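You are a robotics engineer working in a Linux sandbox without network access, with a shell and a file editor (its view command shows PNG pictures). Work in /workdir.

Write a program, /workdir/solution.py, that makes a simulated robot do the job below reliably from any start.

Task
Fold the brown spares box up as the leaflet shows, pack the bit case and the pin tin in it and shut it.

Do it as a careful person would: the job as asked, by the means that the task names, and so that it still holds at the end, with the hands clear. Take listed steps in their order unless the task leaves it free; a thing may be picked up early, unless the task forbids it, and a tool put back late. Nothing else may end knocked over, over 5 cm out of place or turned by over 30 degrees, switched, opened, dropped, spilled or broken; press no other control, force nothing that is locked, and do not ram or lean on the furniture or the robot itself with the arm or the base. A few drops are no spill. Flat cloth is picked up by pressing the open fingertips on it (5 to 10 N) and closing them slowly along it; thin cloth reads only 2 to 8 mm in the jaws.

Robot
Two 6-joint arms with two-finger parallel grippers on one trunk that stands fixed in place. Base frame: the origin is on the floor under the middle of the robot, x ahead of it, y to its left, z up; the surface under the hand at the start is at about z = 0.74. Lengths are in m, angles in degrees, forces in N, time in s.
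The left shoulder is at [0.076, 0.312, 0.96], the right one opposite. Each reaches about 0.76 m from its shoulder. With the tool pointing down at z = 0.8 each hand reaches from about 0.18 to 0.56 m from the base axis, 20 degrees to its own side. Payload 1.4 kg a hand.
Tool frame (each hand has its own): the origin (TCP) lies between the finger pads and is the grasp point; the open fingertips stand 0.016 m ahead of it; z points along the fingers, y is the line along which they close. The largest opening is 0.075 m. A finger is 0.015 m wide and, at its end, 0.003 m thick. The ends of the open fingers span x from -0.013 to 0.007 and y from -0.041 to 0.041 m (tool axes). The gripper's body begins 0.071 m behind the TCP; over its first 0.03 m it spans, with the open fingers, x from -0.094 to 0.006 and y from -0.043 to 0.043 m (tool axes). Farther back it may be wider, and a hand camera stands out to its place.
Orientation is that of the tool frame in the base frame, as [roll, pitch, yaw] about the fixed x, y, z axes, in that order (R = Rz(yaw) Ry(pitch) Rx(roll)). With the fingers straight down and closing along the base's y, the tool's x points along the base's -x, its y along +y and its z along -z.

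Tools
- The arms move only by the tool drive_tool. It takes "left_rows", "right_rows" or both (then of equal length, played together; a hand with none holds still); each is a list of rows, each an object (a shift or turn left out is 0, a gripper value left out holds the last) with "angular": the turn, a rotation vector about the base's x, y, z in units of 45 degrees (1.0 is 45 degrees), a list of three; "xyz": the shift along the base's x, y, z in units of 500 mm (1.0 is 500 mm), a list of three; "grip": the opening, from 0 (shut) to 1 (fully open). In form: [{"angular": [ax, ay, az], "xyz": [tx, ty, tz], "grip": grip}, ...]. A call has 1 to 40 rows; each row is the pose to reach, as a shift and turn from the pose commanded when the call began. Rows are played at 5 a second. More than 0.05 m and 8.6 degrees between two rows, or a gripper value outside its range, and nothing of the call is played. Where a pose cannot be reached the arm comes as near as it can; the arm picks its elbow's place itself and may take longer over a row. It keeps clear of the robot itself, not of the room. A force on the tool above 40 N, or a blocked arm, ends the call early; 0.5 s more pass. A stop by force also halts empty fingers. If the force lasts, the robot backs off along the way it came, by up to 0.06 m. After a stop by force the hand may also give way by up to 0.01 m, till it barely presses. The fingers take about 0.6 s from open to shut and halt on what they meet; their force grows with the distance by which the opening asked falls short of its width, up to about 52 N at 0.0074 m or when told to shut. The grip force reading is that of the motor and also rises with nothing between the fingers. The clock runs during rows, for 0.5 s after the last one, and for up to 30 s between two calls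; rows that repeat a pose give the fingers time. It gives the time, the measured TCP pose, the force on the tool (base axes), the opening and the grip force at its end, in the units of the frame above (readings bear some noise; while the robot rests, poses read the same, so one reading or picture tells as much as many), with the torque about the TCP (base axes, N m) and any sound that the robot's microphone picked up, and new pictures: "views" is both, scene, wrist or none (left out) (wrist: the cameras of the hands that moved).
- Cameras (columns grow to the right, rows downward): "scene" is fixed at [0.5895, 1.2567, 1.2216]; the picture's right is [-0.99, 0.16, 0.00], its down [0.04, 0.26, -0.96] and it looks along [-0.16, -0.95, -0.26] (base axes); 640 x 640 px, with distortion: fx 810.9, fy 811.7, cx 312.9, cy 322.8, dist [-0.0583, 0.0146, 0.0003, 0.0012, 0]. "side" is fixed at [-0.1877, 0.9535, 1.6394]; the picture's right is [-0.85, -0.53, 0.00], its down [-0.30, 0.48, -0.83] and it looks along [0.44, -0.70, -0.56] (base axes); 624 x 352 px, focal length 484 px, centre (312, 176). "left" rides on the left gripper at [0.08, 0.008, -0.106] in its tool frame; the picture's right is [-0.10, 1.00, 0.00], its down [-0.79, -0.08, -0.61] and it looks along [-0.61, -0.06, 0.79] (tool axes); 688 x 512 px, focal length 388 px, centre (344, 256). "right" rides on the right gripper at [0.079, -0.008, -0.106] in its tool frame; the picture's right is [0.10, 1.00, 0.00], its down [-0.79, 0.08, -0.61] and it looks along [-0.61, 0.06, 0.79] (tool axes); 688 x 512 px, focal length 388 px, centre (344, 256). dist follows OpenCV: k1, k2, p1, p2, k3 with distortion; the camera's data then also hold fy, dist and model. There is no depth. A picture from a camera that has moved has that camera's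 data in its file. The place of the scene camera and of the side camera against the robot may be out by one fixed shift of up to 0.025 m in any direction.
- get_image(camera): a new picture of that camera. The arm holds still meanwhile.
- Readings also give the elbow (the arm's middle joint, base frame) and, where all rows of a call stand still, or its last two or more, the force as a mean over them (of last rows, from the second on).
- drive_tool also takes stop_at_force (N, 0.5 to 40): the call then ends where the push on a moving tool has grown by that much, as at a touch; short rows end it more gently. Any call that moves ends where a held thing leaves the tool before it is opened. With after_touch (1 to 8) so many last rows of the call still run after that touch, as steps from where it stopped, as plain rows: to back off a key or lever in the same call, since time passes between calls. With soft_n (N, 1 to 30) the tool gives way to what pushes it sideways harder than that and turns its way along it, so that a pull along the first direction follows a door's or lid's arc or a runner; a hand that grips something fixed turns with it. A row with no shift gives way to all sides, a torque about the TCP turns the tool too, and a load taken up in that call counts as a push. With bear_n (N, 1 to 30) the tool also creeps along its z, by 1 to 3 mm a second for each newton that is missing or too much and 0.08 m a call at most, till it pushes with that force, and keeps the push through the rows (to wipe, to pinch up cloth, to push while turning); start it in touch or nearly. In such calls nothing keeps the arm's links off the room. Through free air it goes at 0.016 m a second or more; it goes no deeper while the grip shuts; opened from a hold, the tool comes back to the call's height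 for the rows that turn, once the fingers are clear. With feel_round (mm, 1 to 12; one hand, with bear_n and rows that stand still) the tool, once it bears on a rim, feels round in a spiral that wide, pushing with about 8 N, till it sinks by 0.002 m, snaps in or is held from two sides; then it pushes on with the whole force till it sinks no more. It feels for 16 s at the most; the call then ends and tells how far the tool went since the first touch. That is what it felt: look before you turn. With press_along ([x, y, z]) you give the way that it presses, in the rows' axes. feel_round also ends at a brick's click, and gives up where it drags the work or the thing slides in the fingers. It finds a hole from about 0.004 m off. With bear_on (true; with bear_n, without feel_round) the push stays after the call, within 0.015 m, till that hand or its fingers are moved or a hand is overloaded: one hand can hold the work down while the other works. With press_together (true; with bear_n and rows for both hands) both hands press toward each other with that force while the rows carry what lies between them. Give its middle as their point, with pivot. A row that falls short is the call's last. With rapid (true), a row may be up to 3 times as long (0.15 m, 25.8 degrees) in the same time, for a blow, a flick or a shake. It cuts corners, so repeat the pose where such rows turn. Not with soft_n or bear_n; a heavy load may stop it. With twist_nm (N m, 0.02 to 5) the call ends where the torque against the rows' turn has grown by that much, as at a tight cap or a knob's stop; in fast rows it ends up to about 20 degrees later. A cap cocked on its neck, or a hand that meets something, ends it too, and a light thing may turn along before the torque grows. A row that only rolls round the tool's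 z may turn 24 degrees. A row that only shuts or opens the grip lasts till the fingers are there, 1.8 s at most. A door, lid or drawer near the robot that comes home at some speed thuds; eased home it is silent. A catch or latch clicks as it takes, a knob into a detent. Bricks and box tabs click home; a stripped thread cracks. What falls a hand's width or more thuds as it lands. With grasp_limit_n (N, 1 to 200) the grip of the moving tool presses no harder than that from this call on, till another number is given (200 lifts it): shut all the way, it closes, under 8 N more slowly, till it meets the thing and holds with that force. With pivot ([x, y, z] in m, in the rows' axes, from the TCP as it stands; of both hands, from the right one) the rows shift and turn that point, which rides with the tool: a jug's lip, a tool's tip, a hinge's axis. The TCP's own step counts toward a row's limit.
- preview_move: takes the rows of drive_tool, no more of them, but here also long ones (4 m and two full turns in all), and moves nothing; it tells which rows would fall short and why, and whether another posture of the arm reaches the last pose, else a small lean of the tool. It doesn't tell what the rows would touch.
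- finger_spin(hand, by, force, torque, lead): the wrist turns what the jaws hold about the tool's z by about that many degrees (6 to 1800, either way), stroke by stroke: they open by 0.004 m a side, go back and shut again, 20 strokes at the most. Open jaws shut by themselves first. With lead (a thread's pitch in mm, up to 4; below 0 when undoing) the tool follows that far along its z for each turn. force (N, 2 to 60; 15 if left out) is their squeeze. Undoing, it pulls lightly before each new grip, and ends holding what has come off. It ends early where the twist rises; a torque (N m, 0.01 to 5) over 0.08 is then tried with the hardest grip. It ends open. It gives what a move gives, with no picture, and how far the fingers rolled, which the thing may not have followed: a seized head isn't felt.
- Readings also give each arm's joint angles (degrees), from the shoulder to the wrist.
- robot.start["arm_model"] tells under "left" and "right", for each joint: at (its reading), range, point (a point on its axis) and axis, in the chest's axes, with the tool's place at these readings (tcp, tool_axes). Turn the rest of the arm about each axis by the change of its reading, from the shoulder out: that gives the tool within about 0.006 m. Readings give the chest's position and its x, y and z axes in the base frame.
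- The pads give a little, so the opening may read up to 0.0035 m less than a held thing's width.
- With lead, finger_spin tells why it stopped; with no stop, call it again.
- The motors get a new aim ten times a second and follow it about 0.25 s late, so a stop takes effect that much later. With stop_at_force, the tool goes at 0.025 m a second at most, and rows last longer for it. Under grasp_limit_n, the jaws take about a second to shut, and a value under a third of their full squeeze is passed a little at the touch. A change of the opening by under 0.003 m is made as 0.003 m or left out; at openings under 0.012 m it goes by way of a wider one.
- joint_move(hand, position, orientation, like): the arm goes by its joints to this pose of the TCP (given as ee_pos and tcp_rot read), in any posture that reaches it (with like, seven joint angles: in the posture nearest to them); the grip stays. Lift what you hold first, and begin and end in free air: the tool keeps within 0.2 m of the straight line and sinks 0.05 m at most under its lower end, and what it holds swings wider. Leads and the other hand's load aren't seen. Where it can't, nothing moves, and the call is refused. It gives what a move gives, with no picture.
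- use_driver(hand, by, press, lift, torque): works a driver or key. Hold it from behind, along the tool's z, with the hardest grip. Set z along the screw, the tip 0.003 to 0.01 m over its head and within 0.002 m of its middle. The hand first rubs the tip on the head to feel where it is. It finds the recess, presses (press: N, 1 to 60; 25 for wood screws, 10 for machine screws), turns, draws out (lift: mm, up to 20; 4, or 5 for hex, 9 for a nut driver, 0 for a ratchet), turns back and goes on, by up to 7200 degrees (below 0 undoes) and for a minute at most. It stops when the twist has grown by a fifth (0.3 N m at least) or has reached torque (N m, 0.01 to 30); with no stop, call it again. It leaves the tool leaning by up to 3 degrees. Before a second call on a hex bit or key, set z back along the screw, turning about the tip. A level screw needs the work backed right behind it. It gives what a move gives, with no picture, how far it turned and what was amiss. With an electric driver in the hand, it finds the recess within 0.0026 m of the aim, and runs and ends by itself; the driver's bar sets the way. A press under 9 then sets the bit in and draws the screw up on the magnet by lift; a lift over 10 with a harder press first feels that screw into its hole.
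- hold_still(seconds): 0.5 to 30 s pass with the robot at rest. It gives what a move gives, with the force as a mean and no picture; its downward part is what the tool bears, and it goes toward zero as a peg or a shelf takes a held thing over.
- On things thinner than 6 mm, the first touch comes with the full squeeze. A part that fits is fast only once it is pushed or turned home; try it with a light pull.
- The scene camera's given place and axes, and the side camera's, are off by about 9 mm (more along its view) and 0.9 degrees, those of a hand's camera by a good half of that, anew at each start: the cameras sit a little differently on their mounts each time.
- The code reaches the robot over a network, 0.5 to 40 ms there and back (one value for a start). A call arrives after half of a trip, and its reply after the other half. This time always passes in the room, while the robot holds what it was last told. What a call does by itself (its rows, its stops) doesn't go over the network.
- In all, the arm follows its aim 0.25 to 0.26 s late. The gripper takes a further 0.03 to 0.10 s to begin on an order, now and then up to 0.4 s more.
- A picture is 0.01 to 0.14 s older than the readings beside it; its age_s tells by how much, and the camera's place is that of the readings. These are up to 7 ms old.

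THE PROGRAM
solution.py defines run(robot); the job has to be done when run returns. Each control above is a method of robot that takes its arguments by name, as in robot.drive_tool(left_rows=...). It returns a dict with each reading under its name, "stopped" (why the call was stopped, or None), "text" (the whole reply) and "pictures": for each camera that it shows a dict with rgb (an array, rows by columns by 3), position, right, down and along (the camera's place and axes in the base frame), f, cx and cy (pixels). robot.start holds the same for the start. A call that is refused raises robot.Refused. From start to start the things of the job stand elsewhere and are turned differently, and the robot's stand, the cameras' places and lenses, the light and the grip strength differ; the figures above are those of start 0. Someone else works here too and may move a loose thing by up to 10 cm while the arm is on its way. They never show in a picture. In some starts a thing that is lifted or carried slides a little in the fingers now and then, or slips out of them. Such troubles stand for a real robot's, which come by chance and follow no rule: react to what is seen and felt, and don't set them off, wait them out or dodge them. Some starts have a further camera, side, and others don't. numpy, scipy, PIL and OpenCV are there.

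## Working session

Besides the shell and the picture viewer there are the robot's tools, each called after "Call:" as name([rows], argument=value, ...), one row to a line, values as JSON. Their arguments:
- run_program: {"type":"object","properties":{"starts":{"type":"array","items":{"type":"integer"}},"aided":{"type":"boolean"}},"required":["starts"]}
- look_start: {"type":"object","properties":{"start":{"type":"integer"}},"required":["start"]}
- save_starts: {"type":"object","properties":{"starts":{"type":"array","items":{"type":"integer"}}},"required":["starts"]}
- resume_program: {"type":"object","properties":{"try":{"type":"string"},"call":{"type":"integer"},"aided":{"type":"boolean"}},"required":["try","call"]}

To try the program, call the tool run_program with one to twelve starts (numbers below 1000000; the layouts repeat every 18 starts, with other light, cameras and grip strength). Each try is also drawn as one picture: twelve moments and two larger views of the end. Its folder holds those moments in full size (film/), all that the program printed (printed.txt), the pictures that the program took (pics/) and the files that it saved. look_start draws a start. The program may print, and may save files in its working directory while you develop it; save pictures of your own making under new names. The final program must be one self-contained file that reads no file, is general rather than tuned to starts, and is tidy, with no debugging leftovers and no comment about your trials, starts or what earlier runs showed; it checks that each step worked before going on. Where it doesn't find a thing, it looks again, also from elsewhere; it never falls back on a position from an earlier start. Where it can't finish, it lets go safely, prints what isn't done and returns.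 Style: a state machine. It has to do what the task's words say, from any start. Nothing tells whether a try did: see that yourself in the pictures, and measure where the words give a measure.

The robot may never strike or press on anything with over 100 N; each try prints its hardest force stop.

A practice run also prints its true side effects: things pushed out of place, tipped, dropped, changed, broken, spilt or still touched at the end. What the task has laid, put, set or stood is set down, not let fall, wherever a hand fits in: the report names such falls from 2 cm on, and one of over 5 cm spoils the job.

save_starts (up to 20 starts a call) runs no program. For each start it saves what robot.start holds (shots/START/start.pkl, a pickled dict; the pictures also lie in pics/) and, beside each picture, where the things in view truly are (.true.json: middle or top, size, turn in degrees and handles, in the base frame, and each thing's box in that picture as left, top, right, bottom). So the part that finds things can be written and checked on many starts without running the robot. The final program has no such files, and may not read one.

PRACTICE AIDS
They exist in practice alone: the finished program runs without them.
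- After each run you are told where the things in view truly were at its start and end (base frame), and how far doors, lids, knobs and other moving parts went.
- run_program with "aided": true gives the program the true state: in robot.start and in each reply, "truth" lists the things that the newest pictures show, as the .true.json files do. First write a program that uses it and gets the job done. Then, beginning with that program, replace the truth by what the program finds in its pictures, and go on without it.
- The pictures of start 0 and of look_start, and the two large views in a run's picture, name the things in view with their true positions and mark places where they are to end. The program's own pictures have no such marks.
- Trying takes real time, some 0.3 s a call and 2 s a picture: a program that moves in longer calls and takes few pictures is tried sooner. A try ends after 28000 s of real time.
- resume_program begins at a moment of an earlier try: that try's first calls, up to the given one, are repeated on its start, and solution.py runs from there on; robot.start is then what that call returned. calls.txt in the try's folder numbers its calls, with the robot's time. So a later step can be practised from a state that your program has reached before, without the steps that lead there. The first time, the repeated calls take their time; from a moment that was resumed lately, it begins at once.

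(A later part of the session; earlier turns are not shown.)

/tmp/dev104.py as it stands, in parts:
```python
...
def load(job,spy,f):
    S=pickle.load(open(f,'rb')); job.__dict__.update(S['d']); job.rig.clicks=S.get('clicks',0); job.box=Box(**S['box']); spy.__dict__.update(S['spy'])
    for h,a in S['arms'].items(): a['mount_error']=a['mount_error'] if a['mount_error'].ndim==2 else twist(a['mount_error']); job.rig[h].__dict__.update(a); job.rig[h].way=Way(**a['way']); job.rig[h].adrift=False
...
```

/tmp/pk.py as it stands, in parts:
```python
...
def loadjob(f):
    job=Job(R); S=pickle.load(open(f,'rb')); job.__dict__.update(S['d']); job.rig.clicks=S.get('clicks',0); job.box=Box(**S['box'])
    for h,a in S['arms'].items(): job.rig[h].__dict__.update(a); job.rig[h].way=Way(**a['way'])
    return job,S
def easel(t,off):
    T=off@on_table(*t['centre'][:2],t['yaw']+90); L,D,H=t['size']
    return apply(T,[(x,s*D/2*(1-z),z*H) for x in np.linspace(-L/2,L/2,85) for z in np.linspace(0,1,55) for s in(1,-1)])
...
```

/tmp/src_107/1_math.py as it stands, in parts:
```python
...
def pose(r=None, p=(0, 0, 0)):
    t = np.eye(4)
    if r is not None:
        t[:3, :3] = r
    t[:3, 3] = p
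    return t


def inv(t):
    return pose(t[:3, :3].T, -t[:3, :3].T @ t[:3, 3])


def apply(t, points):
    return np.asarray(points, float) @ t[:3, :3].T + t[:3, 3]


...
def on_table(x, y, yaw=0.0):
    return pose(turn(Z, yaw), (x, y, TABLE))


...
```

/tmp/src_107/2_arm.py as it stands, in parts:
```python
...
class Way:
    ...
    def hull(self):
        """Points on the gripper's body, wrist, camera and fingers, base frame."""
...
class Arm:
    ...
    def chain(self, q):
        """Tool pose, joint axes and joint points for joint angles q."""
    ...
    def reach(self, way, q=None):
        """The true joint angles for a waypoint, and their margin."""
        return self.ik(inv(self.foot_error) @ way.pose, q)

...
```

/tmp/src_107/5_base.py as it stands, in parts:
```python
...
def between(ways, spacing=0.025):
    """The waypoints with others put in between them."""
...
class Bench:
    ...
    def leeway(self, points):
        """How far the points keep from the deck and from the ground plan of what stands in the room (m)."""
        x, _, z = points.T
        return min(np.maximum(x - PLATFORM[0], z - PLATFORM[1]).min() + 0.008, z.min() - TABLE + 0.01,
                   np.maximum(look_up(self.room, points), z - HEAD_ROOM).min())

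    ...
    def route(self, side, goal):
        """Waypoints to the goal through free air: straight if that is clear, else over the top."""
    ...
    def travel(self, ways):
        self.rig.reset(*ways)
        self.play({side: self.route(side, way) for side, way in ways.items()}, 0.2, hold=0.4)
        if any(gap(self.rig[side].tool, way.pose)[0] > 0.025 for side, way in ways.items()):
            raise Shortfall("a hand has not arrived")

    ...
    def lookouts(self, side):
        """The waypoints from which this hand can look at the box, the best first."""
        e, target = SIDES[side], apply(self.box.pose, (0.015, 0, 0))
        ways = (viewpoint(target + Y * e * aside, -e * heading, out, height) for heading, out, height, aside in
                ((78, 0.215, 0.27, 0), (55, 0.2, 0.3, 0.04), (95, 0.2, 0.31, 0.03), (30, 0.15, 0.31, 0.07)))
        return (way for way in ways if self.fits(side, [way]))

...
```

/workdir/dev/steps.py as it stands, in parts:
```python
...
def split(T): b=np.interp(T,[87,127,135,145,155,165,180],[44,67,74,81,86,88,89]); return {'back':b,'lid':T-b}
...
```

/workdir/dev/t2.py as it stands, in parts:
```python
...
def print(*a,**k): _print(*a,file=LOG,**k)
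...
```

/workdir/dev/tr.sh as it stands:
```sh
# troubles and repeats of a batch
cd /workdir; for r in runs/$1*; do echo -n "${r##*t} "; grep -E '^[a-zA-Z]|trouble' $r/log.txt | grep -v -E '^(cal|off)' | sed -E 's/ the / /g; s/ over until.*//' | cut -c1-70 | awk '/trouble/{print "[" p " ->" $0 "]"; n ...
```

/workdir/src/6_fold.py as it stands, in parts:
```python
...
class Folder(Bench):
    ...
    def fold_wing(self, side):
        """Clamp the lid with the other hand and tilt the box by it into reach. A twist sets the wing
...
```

Call:
run_program(starts=[79,102], aided=true)

```text
start 79: the program ran to its end; ended at 800 s after 390 calls; force stops 0; side effects: none; picture: runs/109_start79/film.png
truly, at the start (base frame, m): brown spares box middle [0.336, 0.039, 0.741], turned -94.0 degrees; bit case middle [0.237, -0.151, 0.749], turned 40.0 degrees; brown spares box inside top [0.338, 0.039, 0.743], turned -94.0 degrees; pin tin middle [0.475, 0.345, 0.749], turned -90.0 degrees; brown spares box right side middle [0.328, -0.074, 0.741], turned to 0.0 degrees (shut 90.0, open 0.0); brown spares box right back ear middle [0.41, -0.08, 0.741], turned to 0.0 degrees (shut 90.0, open 0.0); brown spares box right front ear middle [0.243, -0.067, 0.741], turned to -0.0 degrees (shut 90.0, open 0.0); brown spares box back wall middle [0.419, 0.033, 0.741], turned to -0.0 degrees (shut 90.0, open 0.0); brown spares box front wall middle [0.253, 0.046, 0.741], turned to -0.0 degrees (shut 90.0, open 0.0); brown spares box right lid wing middle [0.492, -0.076, 0.741], turned to 0.0 degrees (shut 90.0, open 0.0); brown spares box wall top middle [0.229, 0.048, 0.741], turned to -0.0 degrees (shut 90.0, open 0.0); brown spares box inner wall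 middle [0.204, 0.05, 0.741], turned to 0.0 degrees (shut 90.0, open 0.0); brown spares box lid middle [0.497, 0.027, 0.741], turned to -0.0 degrees (shut 90.0, open 0.0); brown spares box left side middle [0.345, 0.152, 0.741], turned to 0.0 degrees (shut 90.0, open 0.0); brown spares box left back ear middle [0.428, 0.145, 0.741], turned to 0.0 degrees (shut 90.0, open 0.0); brown spares box left front ear middle [0.26, 0.159, 0.741], turned to -0.0 degrees (shut 90.0, open 0.0)
truly, at the end (base frame, m): brown spares box middle [0.341, 0.11, 0.741], turned -83.0 degrees; bit case middle [0.346, 0.076, 0.752], turned 8.0 degrees; brown spares box inside top [0.343, 0.11, 0.743], turned -83.0 degrees; pin tin middle [0.337, 0.15, 0.752], turned -174.0 degrees; box leaflet middle [0.487, -0.308, 0.873], turned -84.0 degrees; brown spares box left lid wing middle [0.335, 0.196, 0.768], turned to 92.1 degrees (shut 90.0, open 0.0); brown spares box left side middle [0.33, 0.201, 0.763], turned to 89.3 degrees (shut 90.0, open 0.0); brown spares box left front ear middle [0.275, 0.166, 0.763], turned to 89.5 degrees (shut 90.0, open 0.0); brown spares box wall top middle [0.283, 0.102, 0.785], turned to 80.7 degrees (shut 90.0, open 0.0); brown spares box left back ear middle [0.391, 0.184, 0.763], turned to 89.7 degrees (shut 90.0, open 0.0); brown spares box lid middle [0.348, 0.111, 0.783], turned to 93.9 degrees (shut 90.0, open 0.0); brown spares box lid flap middle [0.292, 0.103, 0.765], turned to 85.6 degrees (shut 90.0, open 0.0); brown spares box inner wall middle [0.287, 0.103, 0.764], turned to 98.2 degrees (shut 90.0, open 0.0); brown spares box front wall middle [0.28, 0.102, 0.763], turned to 89.4 degrees (shut 90.0, open 0.0); brown spares box back wall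 middle [0.404, 0.118, 0.763], turned to 87.2 degrees (shut 90.0, open 0.0); brown spares box right front ear middle [0.292, 0.038, 0.763], turned to 89.5 degrees (shut 90.0, open 0.0)
truly, parts that move: brown spares box right side turns from 90 (shut) to 0 (open) degrees: 0 at the start, 0 to 137.3 on the way, 89.3 at the end; brown spares box right back ear turns from 90 (shut) to 0 (open) degrees: 0 at the start, -6 to 161.7 on the way, 89.7 at the end; brown spares box right front ear turns from 90 (shut) to 0 (open) degrees: -0 at the start, -6 to 156.3 on the way, 89.5 at the end; brown spares box back wall turns from 90 (shut) to 0 (open) degrees: -0 at the start, -0.5 to 90.6 on the way, 87.2 at the end; brown spares box front wall turns from 90 (shut) to 0 (open) degrees: -0 at the start, -0 to 91 on the way, 89.4 at the end; brown spares box right lid wing turns from 90 (shut) to 0 (open) degrees: 0 at the start, 0 to 166.6 on the way, 92.9 at the end; brown spares box wall top turns from 90 (shut) to 0 (open) degrees: -0 at the start, -0 to 84.2 on the way, 80.7 at the end; brown spares box inner wall turns from 90 (shut) to 0 (open) degrees: 0 at the start, 0 to 110.9 on the way, 98.2 at the end
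calls 390 real 1244 troubles 2 The box is folded, packed and shut.

start 102: the program ran to its end; ended at 826 s after 401 calls; force stops 1, the hardest at 40 N; side effects: none; picture: runs/109_start102/film.png
truly, at the start (base frame, m): brown spares box middle [0.295, 0.058, 0.741], turned -96.0 degrees; bit case middle [0.466, -0.145, 0.749], turned 157.0 degrees; brown spares box inside top [0.297, 0.058, 0.743], turned -96.0 degrees; pin tin middle [0.35, 0.321, 0.749], turned 86.0 degrees; box leaflet middle [0.426, -0.421, 0.873], turned -83.0 degrees; brown spares box left side middle [0.307, 0.17, 0.741], turned to 0.0 degrees (shut 90.0, open 0.0); brown spares box left back ear middle [0.389, 0.162, 0.741], turned to 0.0 degrees (shut 90.0, open 0.0); brown spares box left front ear middle [0.222, 0.179, 0.741], turned to -0.0 degrees (shut 90.0, open 0.0); brown spares box left lid wing middle [0.469, 0.143, 0.741], turned to 0.0 degrees (shut 90.0, open 0.0); brown spares box back wall middle [0.378, 0.049, 0.741], turned to -0.0 degrees (shut 90.0, open 0.0); brown spares box front wall middle [0.212, 0.066, 0.741], turned to -0.0 degrees (shut 90.0, open 0.0); brown spares box wall top middle [0.188, 0.069, 0.741], turned to -0.0 degrees (shut 90.0, open 0.0); brown spares box lid middle [0.456, 0.041, 0.741], turned to -0.0 degrees (shut 90.0, open 0.0); brown spares box inner wall middle [0.163, 0.072, 0.741], turned to 0.0 degrees (shut 90.0, open 0.0); brown spares box lid flap middle [0.529, 0.034, 0.741], turned to 0.0 degrees (shut 90.0, open 0.0); brown spares box right side middle [0.284, -0.055, 0.741], turned to 0.0 degrees (shut 90.0, open 0.0)
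truly, at the end (base frame, m): brown spares box middle [0.341, 0.11, 0.741], turned -83.0 degrees; bit case middle [0.344, 0.075, 0.752], turned -172.0 degrees; brown spares box inside top [0.342, 0.11, 0.743], turned -83.0 degrees; pin tin middle [0.338, 0.146, 0.752], turned 7.0 degrees; box leaflet middle [0.426, -0.421, 0.873], turned -83.0 degrees; brown spares box left lid wing middle [0.335, 0.196, 0.768], turned to 93.9 degrees (shut 90.0, open 0.0); brown spares box left side middle [0.33, 0.201, 0.763], turned to 89.3 degrees (shut 90.0, open 0.0); brown spares box left front ear middle [0.275, 0.167, 0.763], turned to 89.5 degrees (shut 90.0, open 0.0); brown spares box wall top middle [0.283, 0.103, 0.785], turned to 77.7 degrees (shut 90.0, open 0.0); brown spares box left back ear middle [0.391, 0.184, 0.763], turned to 89.4 degrees (shut 90.0, open 0.0); brown spares box lid middle [0.348, 0.111, 0.783], turned to 93.9 degrees (shut 90.0, open 0.0); brown spares box lid flap middle [0.291, 0.104, 0.765], turned to 85.7 degrees (shut 90.0, open 0.0); brown spares box inner wall middle [0.286, 0.103, 0.765], turned to 101.2 degrees (shut 90.0, open 0.0); brown spares box front wall middle [0.279, 0.103, 0.763], turned to 89.5 degrees (shut 90.0, open 0.0); brown spares box back wall middle [0.403, 0.117, 0.763], turned to 87.2 degrees (shut 90.0, open 0.0); brown spares box right lid wing middle [0.356, 0.025, 0.768], turned to 92.4 degrees (shut 90.0, open 0.0)
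truly, parts that move: brown spares box left side turns from 90 (shut) to 0 (open) degrees: 0 at the start, -0.1 to 136.7 on the way, 89.3 at the end; brown spares box left back ear turns from 90 (shut) to 0 (open) degrees: 0 at the start, -4.6 to 159.2 on the way, 89.4 at the end; brown spares box left front ear turns from 90 (shut) to 0 (open) degrees: -0 at the start, -4.6 to 152.8 on the way, 89.5 at the end; brown spares box left lid wing turns from 90 (shut) to 0 (open) degrees: 0 at the start, -1.2 to 167.9 on the way, 93.9 at the end; brown spares box back wall turns from 90 (shut) to 0 (open) degrees: -0 at the start, -0.8 to 90.5 on the way, 87.2 at the end; brown spares box front wall turns from 90 (shut) to 0 (open) degrees: -0 at the start, -0 to 91.4 on the way, 89.5 at the end; brown spares box wall top turns from 90 (shut) to 0 (open) degrees: -0 at the start, -0 to 83.9 on the way, 77.7 at the end; brown spares box lid turns from 90 (shut) to 0 (open) degrees: -0 at the start, -0.1 to 93.9 on the way, 93.9 at the end
calls 401 real 1234 troubles 3 The box is folded, packed and shut.
```

```bash
cd /workdir; sh dev/tr.sh 109; for s in 79 102; do grep -n ">>" runs/109_start$s/log.txt | cut -c1-250; done; python3 - <<'EOF'
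import glob,pickle
exec(''.join(open(f).read() for f in sorted(glob.glob('/workdir/src/[1-9]_*.py'))))
last=None
for f in sorted(glob.glob('runs/109_start79/view*.pkl')):
    t=pickle.load(open(f,'rb'))['truth'].get('box leaflet')
    if t and t['centre']!=last: print(f,t['centre'],t['yaw']); last=t['centre']
EOF
grep -A1 "^==" runs/109_start79/log.txt | grep -v "^--" | cut -c1-28 | paste - -
```

```text
102 [move pin tin out of way -> pin tin is not in jaws] [lift left side -> stopped in row 3 (left hand): force on tool passed its limi] [again lift left side] 
79 [again lift left side] [pack pin tin -> stopped in row 6 (left hand): held thing left tool; command] 
110:  #206 >> None ['heard: click, click']
184:  #347 >> stopped in row 6 (left hand): the held thing left the tool; the commanded pose is now the measured one []
32:  #105 >> stopped in row 3 (left hand): the force on the tool passed its limit at 40 N (the readings are from after the stop); the commanded pose is now the measured one []
121:  #233 >> None ['heard: click, click']
runs/109_start79/view002.pkl [0.498, -0.345, 0.873] -88.0
runs/109_start79/view312.pkl [0.486, -0.308, 0.873] -83.0
runs/109_start79/view343.pkl [0.487, -0.308, 0.873] -84.0
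== #0 t=0 real=0	find the blank
== #53 t=71 real=100 bc [ 23	put the box in place
== #65 t=92 real=133 bc [ 23	move the pin tin out of the 
== #78 t=119 real=160 bc [ 2	lift the left side
== #88 t=139 real=180 bc [ 2	lift the left side
== #98 t=160 real=202 bc [ 2	fold the left side up
== #108 t=186 real=230 bc [ 	lift the right side
== #118 t=207 real=254 bc [ 	fold the right side up
== #128 t=233 real=292 bc [ 	fold the left ears in
== #147 t=284 real=356 bc [ 	fold the right ears in
== #166 t=336 real=428 bc [ 	fold the front up
== #184 t=376 real=485 bc [ 	roll the front over until it
== #211 t=427 real=584 bc [ 	put the box in place
== #222 t=448 real=610 bc [ 	fold the back up
== #238 t=484 real=677 bc [ 	crease the lid
== #256 t=517 real=738 bc [ 	fold the left wing in
== #274 t=565 real=857 bc [ 	fold the right wing in
== #292 t=613 real=973 bc [ 	fold the flap in
== #309 t=649 real=1043 bc [	pack the bit case
== #323 t=674 real=1073 bc [	pack the bit case
== #340 t=699 real=1110 bc [	pack the pin tin
== #355 t=724 real=1139 bc [	pack the pin tin
== #372 t=751 real=1172 bc [	shut the lid
```

View /workdir/runs/109_start79/film.png

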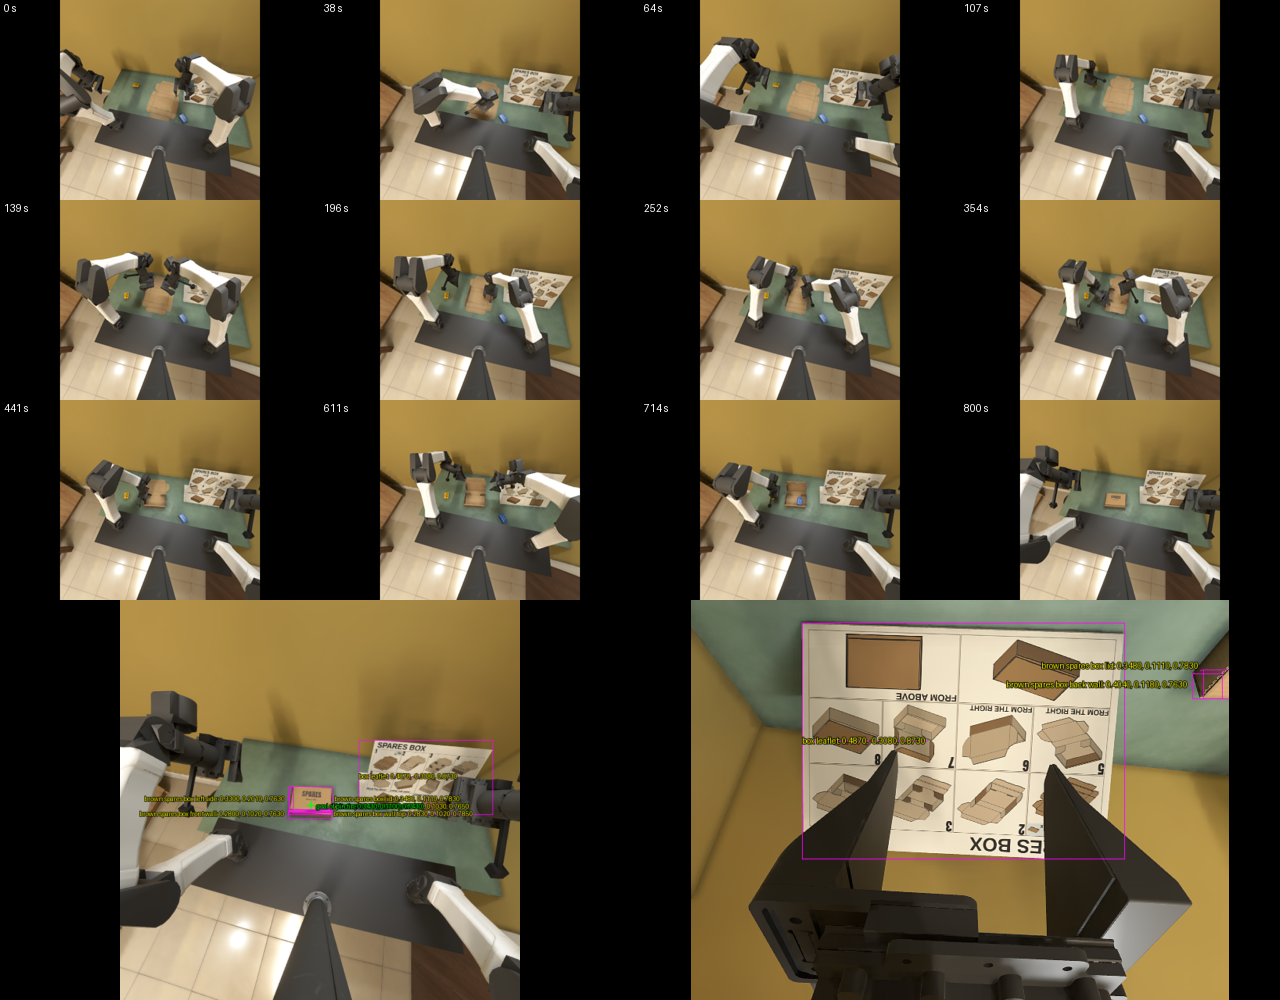

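```bash
cd /workdir; ls runs/109_start79/film runs/109_start79/pics | tr '\n' ' '; sed -n '128,200p' runs/109_start79/log.txt | cut -c1-200; sed -n '20,42p' runs/109_start102/log.txt | cut -c1-200
```

```text
runs/109_start79/film: 00_0s.png 01_38s.png 02_64s.png 03_107s.png 04_139s.png 05_196s.png 06_252s.png 07_354s.png 08_441s.png 09_611s.png 10_714s.png 11_800s.png  runs/109_start79/pics: 000_left.json 000_left.png 000_right.json 000_right.png 000_scene.json 000_scene.png 000_side.json 000_side.png 002_left.json 002_left.png 003_right.json 003_right.png 006_left.json 006_left.png 007_right.json 007_right.png 011_right.json 011_right.png 013_right.json 013_right.png 015_right.json 015_right.png 018_right.json 018_right.png 020_right.json 020_right.png 023_right.json 023_right.png 025_right.json 025_right.png 027_right.json 027_right.png 030_right.json 030_right.png 034_left.json 034_left.png 036_left.json 036_left.png 039_left.json 039_left.png 041_left.json 041_left.png 044_left.json 044_left.png 046_left.json 046_left.png 048_left.json 048_left.png 051_left.json 051_left.png 053_left.json 053_left.png 056_left.json 056_left.png 057_right.json 057_right.png 059_left.json 059_left.png 060_right.json 060_right.png 063_left.json 063_left.png 064_right.json 064_right.png 066_left.json 066_left.png 078_left.json 078_left.png 079_right.json 079_right.png 083_left.json 083_left.png 092_left.json 092_left.png 094_left.json 094_left.png 095_right.json 095_right.png 098_left.json 098_left.png 107_left.json 107_left.png 108_right.json 108_right.png 110_left.json 110_left.png 119_left.json 119_left.png 120_right.json 120_right.png 122_left.json 122_left.png 132_left.json 132_left.png 133_right.json 133_right.png 135_right.json 135_right.png 144_left.json 144_left.png 145_right.json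 145_right.png 147_right.json 147_right.png 155_left.json 155_left.png 156_right.json 156_right.png 159_left.json 159_left.png 178_left.json 178_left.png 179_right.json 179_right.png 181_right.json 181_right.png 200_left.json 200_left.png 201_right.json 201_right.png 203_right.json 203_right.png 220_left.json 220_left.png 221_right.json 221_right.png 223_right.json 223_right.png 229_left.json 229_left.png 249_left.json 249_left.png 250_right.json 250_right.png 253_left.json 253_left.png 261_left.json 261_left.png 262_right.json 262_right.png 264_right.json 264_right.png 278_left.json 278_left.png 279_right.json 279_right.png 281_right.json 281_right.png 297_left.json 297_left.png 298_right.json 298_right.png 301_left.json 301_left.png 317_left.json 317_left.png 318_right.json 318_right.png 320_right.json 320_right.png 337_left.json 337_left.png 338_right.json 338_right.png 340_right.json 340_right.png 355_left.json 355_left.png 356_right.json 356_right.png 359_right.json 359_right.png 367_right.json 367_right.png 369_left.json 369_left.png 370_right.json 370_right.png 374_right.json 374_right.png 381_right.json 381_right.png 385_right.json 385_right.png 387_left.json 387_left.png 388_right.json 388_right.png 391_left.json 391_left.png 403_left.json 403_left.png 404_right.json 404_right.png 407_left.json 407_left.png 414_left.json 414_left.png 418_left.json 418_left.png 420_left.json 420_left.png 421_right.json 421_right.png 424_left.json 424_left.png 439_left.json 439_left.png 440_right.json 440_right.png    refine 302 1.0
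  #238 t=484 saw [338.3 104.6] 7.5 box[0 2 0] back=44/43 lid=0/0 
== #238 t=484 real=677 bc [ 231.1 -154.4] err[ 2.2 -2.5] -0 pt [342.4 399.7] err[ 3.7 -8.8] 1
crease the lid
  #243 r [-59.4 -47.9  24.2] F[-1 -1  0] w9.1/16  box[2 3 -1]
  #244 r [-64.9 -49.3  22.7] F[0 1 3] w9.1/17  box[-2 4 1] t23
  #247 llw=-0 l=8 box[-0 2 -0] t23
  #248 l [112.4 104.9 114.2] F[-1 -2  5] w2.1/54 r [-61.2 -49.2  20.6] F[1 1 9] w9.1/18 bw=58 l=16 box[4 3 -0]
  #249 l [ 71.6 104.6 104. ] F[-1 -2  3] w2.1/54 l=68 box[4 3 -0]
  #250 bw=40 l=38 box[4 3 -0]
  #251 l=35 box[4 3 -0]
  #252 wt=78 box[4 3 -0]
   refine 360 0.95
  #256 t=517 saw [343.3 106.4] 7.0 box[0 2 -0] lid=35/35 
== #256 t=517 real=738 bc [ 231.1 -154.4] err[ 2.2 -2.5] -0 pt [346.1 397. ] err[ 0.9 -5.1] 0
fold the left wing in
  #261 bw=45 l=31 box[-4 2 -0] t24
  #265 llw=132 lf=-6 box[-14 3 -0] t24
  #266 llw=74 lf=0 box[-14 2 -0] t24
  #268 l [109.4  58.  103.4] F[-1  3  1] w10.1/1 r [107.5  57.8 101.4] F[ 0 -4 -1] w2.1/53 llw=166 box[-9 0 -0] t24
  #269 llw=93 box[-9 0 -0] t24
  #270 bw=44 box[-4 4 -0]
   refine 362 1.0
  #274 t=565 saw [345.1 110. ] 7.0 box[0 0 -0] lw=99/93 
== #274 t=565 real=857 bc [ 231.1 -154.4] err[ 2.9 -5.1] 4 pt [342.8 398.9] err[ 3.5 -8. ] 1
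fold the right wing in
  #283 lf=-3 rlw=133 box[-8 5 -0] t25
  #284 bw=46 lf=-0 rlw=75 box[-5 7 1] t24
  #286 r [106.  -58.4 105.3] F[-1 -3  0] w9.6/2 l [106.2 -56.9 104.6] F[0 3 1] w2.1/53 rlw=167 box[-9 6 -0] t25
  #287 rlw=94 box[-10 5 -0] t25
   refine 378 1.0
  #292 t=613 saw [345.7 111.6] 6.7 box[1 1 -0] rw=90/94 
== #292 t=613 real=973 bc [ 231.1 -154.4] err[ 2.3 -5.9] 4 pt [342.6 399.5] err[ 3.5 -8.6] 2
fold the flap in
  #296 iw=102 box[2 0 -0]
  #297 r [-63.  -56.6  22.9] F[ 0  1 -1] w8.8/29  box[-3 -5 -0]
  #298 r [-65.5 -51.6  22.8] F[1 0 3] w8.8/29  box[-0 -3 -1] t11
  #301 l=33 box[-0 -3 -1] t11
  #302 r [-61.9 -53.9  20.3] F[-1  1  8] w8.8/29 bw=26 l=30 lf=108 box[2 -3 -1]
  #303 bw=44 l=32 lf=61 box[2 -3 -1]
   refine 414 0.98
  #309 t=649 saw [342.4 103.7] 6.4 box[-0 -0 -1] flap=62/61 
== #309 t=649 real=1043 bc [ 231.1 -154.4] err[ 2.3 -5.9] 4 pt [342.8 397.9] err[ 3.8 -7. ] 2
pack the bit case
  #314 r [ -32.1 -164.8   21.4] F[-2 -2  4] w0.0/41  box[-0 -0 -1]
  #315 r [ -33.4 -164.6   21.1] F[3 0 4] w0.0/40  box[-0 -0 -1]
  #316 r [ -38.6 -165.8   20.4] F[3 0 8] w0.0/40  box[-0 -0 -1]
  #317 r [ -55.2 -168.9   20. ] F[3 0 9] w0.0/40  box[-0 -0 -1]
   refine 393 0.92
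  #323 t=674 saw [341.9 103.4] 6.2 box[0 -0 -1]  
== #323 t=674 real=1073 bc [309.5 -69.1] err[-1.1 -0.7] 1 pt [341.9 400. ] err[ 4.  -9.3] 1
pack the bit case
   refine 407 1.0
  #340 t=699 saw [342.6 102. ] 6.1 box[-0 1 -1]  
== #340 t=699 real=1110 bc [346.   65.9] err[ 0.3 -3.4] 1 pt [345.5 400.2] err[ 0.6 -8.4] 0
pack the pin tin
  #347 >> stopped in row 6 (left hand): the held thing left the tool; the commanded pose is now the measured one []
  trouble: stopped in row 6 (left hand): the held thing left the tool; the commanded pose is now the measured one
   refine 415 0.94
  #355 t=724 saw [342.  103.3] 6.2 box[0 0 -1]  
== #355 t=724 real=1139 bc [345.9  65.6] err[ 0.1 -3.6] 1 pt [339.  338.5] err[ 4.2 -7.5] 2
pack the pin tin
   refine 405 0.97
  #372 t=751 saw [342.5 104. ] 6.5 box[-0 -1 -1]  
== #372 t=751 real=1172 bc [347.3  64.7] err[ 1.5 -4.7] 2 pt [339.6 139.8] err[-0.   3.6] 1
shut the lid
  #376 l [-52.9  80.8  44.7] F[ 0  0 15] w4.2/0 iw=98 wt=80 box[-0 0 0]
  #377 r [ -0.1  -5.6 102.4] F[1 2 1] w74.6/0 l=54 box[-1 0 0]
  #378 r [-6.  -6.3 97.8] F[1 1 0] w74.6/0 bw=88 box[-1 0 0]
  #379 r [-13.   -6.7  90.5] F[1 0 0] w74.6/0 bw=91 l=60 box[-1 0 0]
  #381 r [-17.5  -6.6  92.5] F[-2 -1  1] w40.6/1 bw=86 l=66 lf=68 box[-6 0 -1]
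  #382 r [-25.7  -8.9  70.2] F[-4 -1  3] w32.0/1 l [66.1 -5.5 32.4] F[3 0 0] w0.0/42 lbe=89 l=85 lf=103 rbe=89 box[-1 0 -1]
  #383 r [-29.3  -5.8  49.4] F[2 0 2] w41.1/0 l [63.8 -4.  32.9] F[ 0  0 -1] w0.0/42 bw=88 lbe=91 l=93 lf=87 rbe=91 rs=89 box[-4 1 -1]
== #78 t=118 real=154 bc [ 463.5 -151.1] err[-1.  -0.9] 1 pt [389.3 304.7] err[7.  2.9] -3
put the box in place
  #82 l [ -8.4 111.7   3.6] F[ 6  3 12] w0.0/42 r [   1.4 -117.4    4.4] F[-4  3 13] w0.0/39  box[1 0 0]
   refine 505 0.98
  #87 t=135 saw [385.9  89.3] -1.9 box[0 0 0]  
== #87 t=135 real=172 bc [ 463.5 -151.1] err[-1.  -0.9] 1 pt [391.  302.4] err[4.9 0.8] 3
move the pin tin out of the way
   refine 496 0.99
  #100 t=163 saw [385.9  89. ] -1.9 box[0 0 0]  
== #100 t=163 real=196 bc [ 463.5 -151.1] err[-1.  -0.9] 1 pt [348.  395.5] err[1.9 7.3] 1
lift the left side
  #104 l [ 0.3 66.7  1.6] F[ 0 -3 24] w72.7/0  box[0 0 0]
  #105 >> stopped in row 3 (left hand): the force on the tool passed its limit at 40 N (the readings are from after the stop); the commanded pose is now the measured one []
  #105 l [-3.  63.1  6. ] F[0 0 1] w67.8/0  box[0 -2 1]
  trouble: stopped in row 3 (left hand): the force on the tool passed its limit at 40 N (the readings are from after the stop); the commanded pose is now the measured one
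   refine 505 1.0
  #114 t=184 saw [385.7  86.9] -1.3 box[1 1 1] ls=1/0 
== #114 t=184 real=216 bc [ 463.5 -151.1] err[-1.  -0.9] 1 pt [348.  395.3] err[1.9 7. ] 2
lift the left side
  #118 l [ 0.1 67.5  1.4] F[-1 -2 22] w74.5/0  box[1 1 1]
  #119 l [-0.5 68.6  1.8] F[-1  2 22] w70.0/11 ls=2 box[1 3 1]
  #120 l [-1.3 68.6  2. ] F[ 2 -1 23] w58.3/9 ls=41 box[1 3 1]
  #121 ls=17 box[1 3 1]
```

```bash
cd /workdir; python3 - <<'EOF'
import cv2,numpy as np
ims=[]
for n in ('278_left','297_left','317_left','337_left','355_left','369_left'):
    im=cv2.imread(f'runs/109_start79/pics/{n}.png'); cv2.putText(im,n,(10,30),0,1,(0,0,255),2); ims.append(cv2.resize(im,None,fx=.6,fy=.6))
cv2.imwrite('/tmp/v.png',np.vstack([np.hstack(ims[:3]),np.hstack(ims[3:])]))
EOF
cat runs/109_start79/calls.txt | sed -n '256,312p' | cut -c1-110
```

```text
256 516.7 s get_image
257 520.9 s drive_tool
258 520.9 s get_image
259 522.3 s drive_tool
260 524.2 s drive_tool
261 526.3 s drive_tool
262 530.2 s drive_tool
263 531.6 s drive_tool
264 533.8 s drive_tool
265 542.3 s drive_tool
266 548.0 s drive_tool
267 549.8 s drive_tool
268 555.5 s drive_tool
269 558.5 s drive_tool
270 560.6 s drive_tool
271 562.5 s drive_tool
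272 565.2 s drive_tool
273 565.2 s get_image
274 565.3 s get_image
275 569.2 s drive_tool
276 569.2 s get_image
277 570.5 s drive_tool
278 572.5 s drive_tool
279 574.7 s drive_tool
280 578.6 s drive_tool
281 579.9 s drive_tool
282 581.9 s drive_tool
283 590.4 s drive_tool
284 596.1 s drive_tool
285 597.9 s drive_tool
286 603.6 s drive_tool
287 606.5 s drive_tool
288 608.7 s drive_tool
289 610.6 s drive_tool
290 613.4 s drive_tool
291 613.4 s get_image
292 613.4 s get_image
293 616.2 s drive_tool
294 616.2 s get_image
295 617.5 s drive_tool
296 620.7 s drive_tool
297 621.8 s drive_tool
298 622.9 s drive_tool
299 624.6 s drive_tool
300 626.4 s drive_tool
301 628.3 s drive_tool
302 636.9 s drive_tool
303 640.2 s drive_tool
304 641.7 s drive_tool
305 644.0 s drive_tool
306 645.8 s drive_tool
307 648.7 s drive_tool
308 648.7 s get_image
309 648.8 s get_image
310 653.6 s drive_tool
311 657.5 s drive_tool
312 657.5 s get_image
```

View /tmp/v.png

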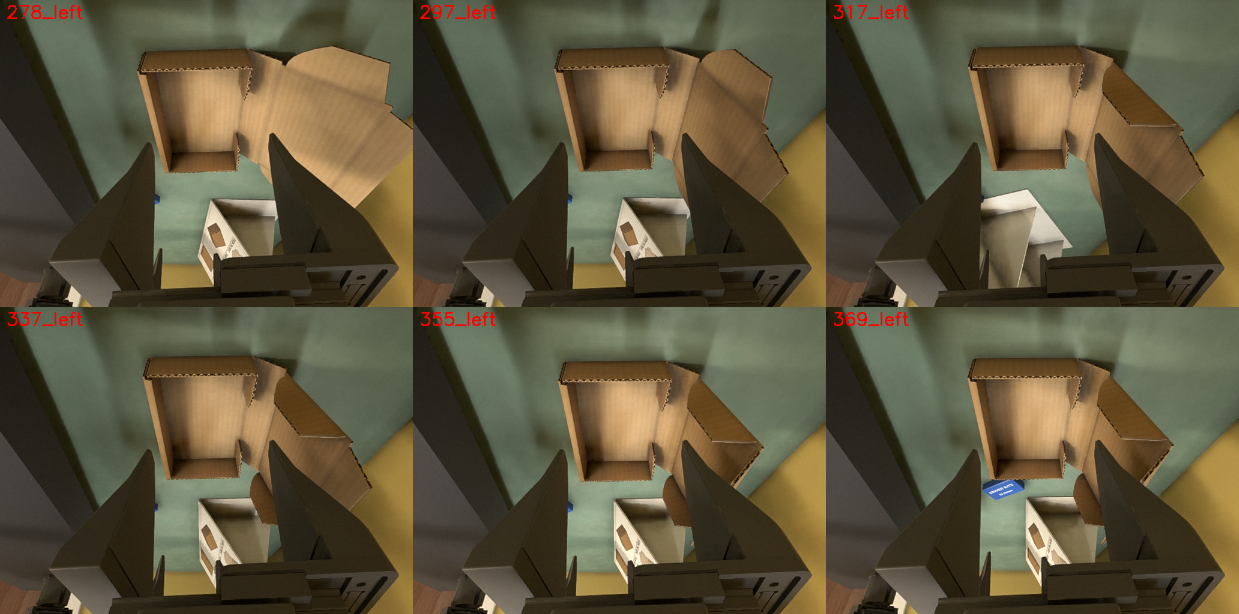

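View /workdir/runs/109_start79/film/09_611s.png

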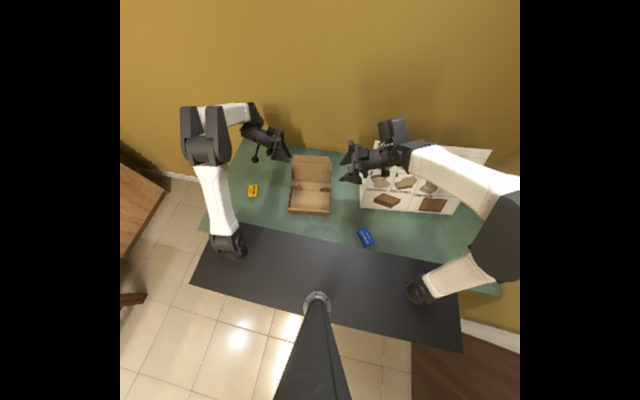

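```bash
cd /workdir; cat > /tmp/wg.py <<'EOF'
exec(open('/tmp/pk.py').read().split("if __name__")[0])
job,S=loadjob('/workdir/runs/109_start79/state256.pkl')
E=on_table(.498,-.345,2); easel=cKDTree(apply(E,np.array([(-.1+.58*z+d,y,z) for z in np.arange(0,.27,.005) for y in np.arange(-.21,.211,.005) for d in (0,.03,.06)])))
def ev(side,w):
    A=job.rig[side]; q,m=A.reach(w); jp=A.chain(q)[2]; h=w.hull(); d=easel.query(h)[0]; i=d.argmin()
    return 'tcp %s z %s x %s m%.0f h%.0f at %s %s w%.0f J5 %s lee %.0f'%(w.pose[:3,3]*1e3,w.pose[:3,2].round(2)*100,w.pose[:3,0].round(2)*100,m,d[i]*1e3,apply(inv(w.pose),h[i])*1e3,h[i]*1e3, easel.query(np.vstack([np.linspace(jp[i],jp[i+1],10) for i in (2,3,4)]))[0].min()*1e3-38,jp[4]*1e3,job.leeway(h)*1e3)
def play(paths,*a,**k):
    if 'right' in paths:
        print('--')
        for w in between([job.rig['right'].way]+paths['right'],.04)[1:]: print('  ',ev('right',w))
    for h,p in paths.items(): job.rig[h].way=p[-1]
job.play=job.rig.play=play; job.grip=lambda *a:0
job.travel=job.approach=lambda ways:play({h:job.route(h,w) for h,w in ways.items()})
if __name__=='__main__':
  job.fold_wing('left'); job.travel({'right':next(job.lookouts('right'))})
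EOF
python3 /tmp/wg.py
```

```text
--
   tcp [331.2  -4.6 923.9] z [  5.  21. -98.] x [-20. -95. -22.] m34 h154 at [  5.  -64.1 -46.1] [390.8 -32.5 967.8] w225 J5 [ 347.5   31.  1105.6] lee 78
   tcp [369.4  -0.9 916.4] z [ -2.  42. -91.] x [-17. -89. -41.] m42 h122 at [  5.  -62.4 -71. ] [431.3 -44.7 972.9] w174 J5 [ 398.5   -7.1 1097.8] lee 27
   tcp [407.6   2.9 908.8] z [ -9.  61. -79.] x [-16. -79. -59.] m46 h71 at [ 95. -15. -91.] [ 415.1 -128.7  921.9] w112 J5 [ 450.1  -42.8 1079.5] lee 5
   tcp [445.8   6.6 901.3] z [-16.  76. -63.] x [-16. -65. -74.] m38 h18 at [ 95. -15. -91.] [ 459.5 -124.   884.6] w49 J5 [ 501.9  -73.8 1051.5] lee -2
   tcp [484.   10.3 893.8] z [-23.  87. -44.] x [-18. -48. -86.] m24 h3 at [  22.6  -22.6 -210. ] [ 549.  -180.6  960.5] w-1 J5 [ 553.6  -98.1 1014.9] lee -40
--
   tcp [479.   29.5 884.1] z [-23.  87. -44.] x [-18. -48. -86.] m24 h2 at [  22.6  -22.6 -210. ] [ 544.1 -161.4  950.8] w15 J5 [ 547.1  -77.9 1008.2] lee -21
   tcp [474.   48.6 874.5] z [-23.  87. -44.] x [-18. -48. -86.] m25 h3 at [  22.6  -22.6 -210. ] [ 539.1 -142.3  941.2] w33 J5 [ 540.5  -57.9 1001.3] lee 1
--
   tcp [458.8  46.8 902.5] z [-18.  88. -45.] x [ -8. -47. -88.] m27 h8 at [   0.  -32. -210.] [ 527.4 -133.4  991.8] w47 J5 [ 511.3  -61.7 1035.8] lee -4
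   tcp [443.5  44.9 930.5] z [-13.  88. -45.] x [  2. -46. -89.] m30 h33 at [  95.  -15. -121.] [ 475.3 -103.3  900.1] w74 J5 [ 481.7  -65.7 1068.5] lee -7
   tcp [421.7  42.3 935.5] z [ -8.  89. -45.] x [ 11. -44. -89.] m33 h40 at [  95.  -15. -121.] [ 456.8 -105.5  906.9] w100 J5 [ 445.   -70.4 1076.8] lee -8
   tcp [399.9  39.6 940.6] z [ -3.  89. -45.] x [ 21. -43. -88.] m36 h54 at [  95.  -15. -121.] [ 438.  -107.8  914. ] w129 J5 [ 408.1  -75.1 1083.2] lee -4
--
   tcp [399.9  39.6 940.6] z [ -3.  89. -45.] x [ 21. -43. -88.] m36 h54 at [  95.  -15. -121.] [ 438.  -107.8  914. ] w129 J5 [ 408.1  -75.1 1083.2] lee -4
   tcp [399.9  39.6 940.6] z [ -3.  89. -45.] x [ 21. -43. -88.] m36 h54 at [  95.  -15. -121.] [ 438.  -107.8  914. ] w129 J5 [ 408.1  -75.1 1083.2] lee -4
   tcp [399.9  39.6 940.6] z [ -3.  89. -45.] x [ 21. -43. -88.] m36 h54 at [  95.  -15. -121.] [ 438.  -107.8  914. ] w129 J5 [ 408.1  -75.1 1083.2] lee -4
   tcp [399.9  39.6 940.6] z [ -3.  89. -45.] x [ 21. -43. -88.] m36 h54 at [  95.  -15. -121.] [ 438.  -107.8  914. ] w129 J5 [ 408.1  -75.1 1083.2] lee -4
   tcp [399.9  39.6 940.6] z [ -3.  89. -45.] x [ 21. -43. -88.] m36 h54 at [  95.  -15. -121.] [ 438.  -107.8  914. ] w129 J5 [ 408.1  -75.1 1083.2] lee -4
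   tcp [399.9  39.6 940.6] z [ -3.  89. -45.] x [ 21. -43. -88.] m36 h54 at [  95.  -15. -121.] [ 438.  -107.8  914. ] w129 J5 [ 408.1  -75.1 1083.2] lee -4
--
   tcp [399.9  39.6 940.6] z [ -3.  89. -45.] x [ 21. -43. -88.] m36 h54 at [  95.  -15. -121.] [ 438.  -107.8  914. ] w129 J5 [ 408.1  -75.1 1083.2] lee -4
--
   tcp [421.7  42.3 935.5] z [ -8.  89. -45.] x [ 11. -44. -89.] m33 h40 at [  95.  -15. -121.] [ 456.8 -105.5  906.9] w100 J5 [ 445.   -70.4 1076.8] lee -8
   tcp [443.5  44.9 930.5] z [-13.  88. -45.] x [  2. -46. -89.] m30 h33 at [  95.  -15. -121.] [ 475.3 -103.3  900.1] w74 J5 [ 481.7  -65.7 1068.5] lee -7
   tcp [458.8  46.8 902.5] z [-18.  88. -45.] x [ -8. -47. -88.] m27 h8 at [   0.  -32. -210.] [ 527.4 -133.4  991.8] w47 J5 [ 511.3  -61.7 1035.8] lee -4
   tcp [474.   48.6 874.5] z [-23.  87. -44.] x [-18. -48. -86.] m25 h3 at [  22.6  -22.6 -210. ] [ 539.1 -142.3  941.2] w33 J5 [ 540.5  -57.9 1001.3] lee 1
--
   tcp [474.   48.6 874.5] z [-23.  87. -44.] x [-18. -48. -86.] m25 h3 at [  22.6  -22.6 -210. ] [ 539.1 -142.3  941.2] w33 J5 [ 540.5  -57.9 1001.3] lee 1
   tcp [479.   29.5 884.1] z [-23.  87. -44.] x [-18. -48. -86.] m24 h2 at [  22.6  -22.6 -210. ] [ 544.1 -161.4  950.8] w15 J5 [ 547.1  -77.9 1008.2] lee -21
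   tcp [484.   10.3 893.8] z [-23.  87. -44.] x [-18. -48. -86.] m24 h3 at [  22.6  -22.6 -210. ] [ 549.  -180.6  960.5] w-1 J5 [ 553.6  -98.1 1014.9] lee -40
--
   tcp [484.   10.3 893.8] z [-23.  87. -44.] x [-18. -48. -86.] m24 h3 at [  22.6  -22.6 -210. ] [ 549.  -180.6  960.5] w-1 J5 [ 553.6  -98.1 1014.9] lee -40
   tcp [446.6   7.  901.3] z [-16.  76. -63.] x [-16. -65. -74.] m38 h17 at [ 95. -15. -91.] [ 460.3 -123.7  884.6] w48 J5 [ 502.8  -73.4 1051.5] lee -1
   tcp [409.3   3.6 908.8] z [ -9.  61. -79.] x [-16. -79. -59.] m46 h69 at [ 95. -15. -91.] [ 416.8 -128.   921.9] w112 J5 [ 451.8  -42.2 1079.5] lee 6
   tcp [371.9   0.2 916.4] z [ -2.  42. -91.] x [-17. -89. -41.] m41 h123 at [  5.  -59.9 -71. ] [431.3 -43.3 973.2] w173 J5 [ 401.    -6.1 1097.8] lee 26
   tcp [334.6  -3.2 923.9] z [  5.  21. -98.] x [-20. -95. -22.] m34 h152 at [  5.  -64.1 -46.1] [394.2 -31.1 967.8] w224 J5 [ 350.9   32.3 1105.5] lee 75
```

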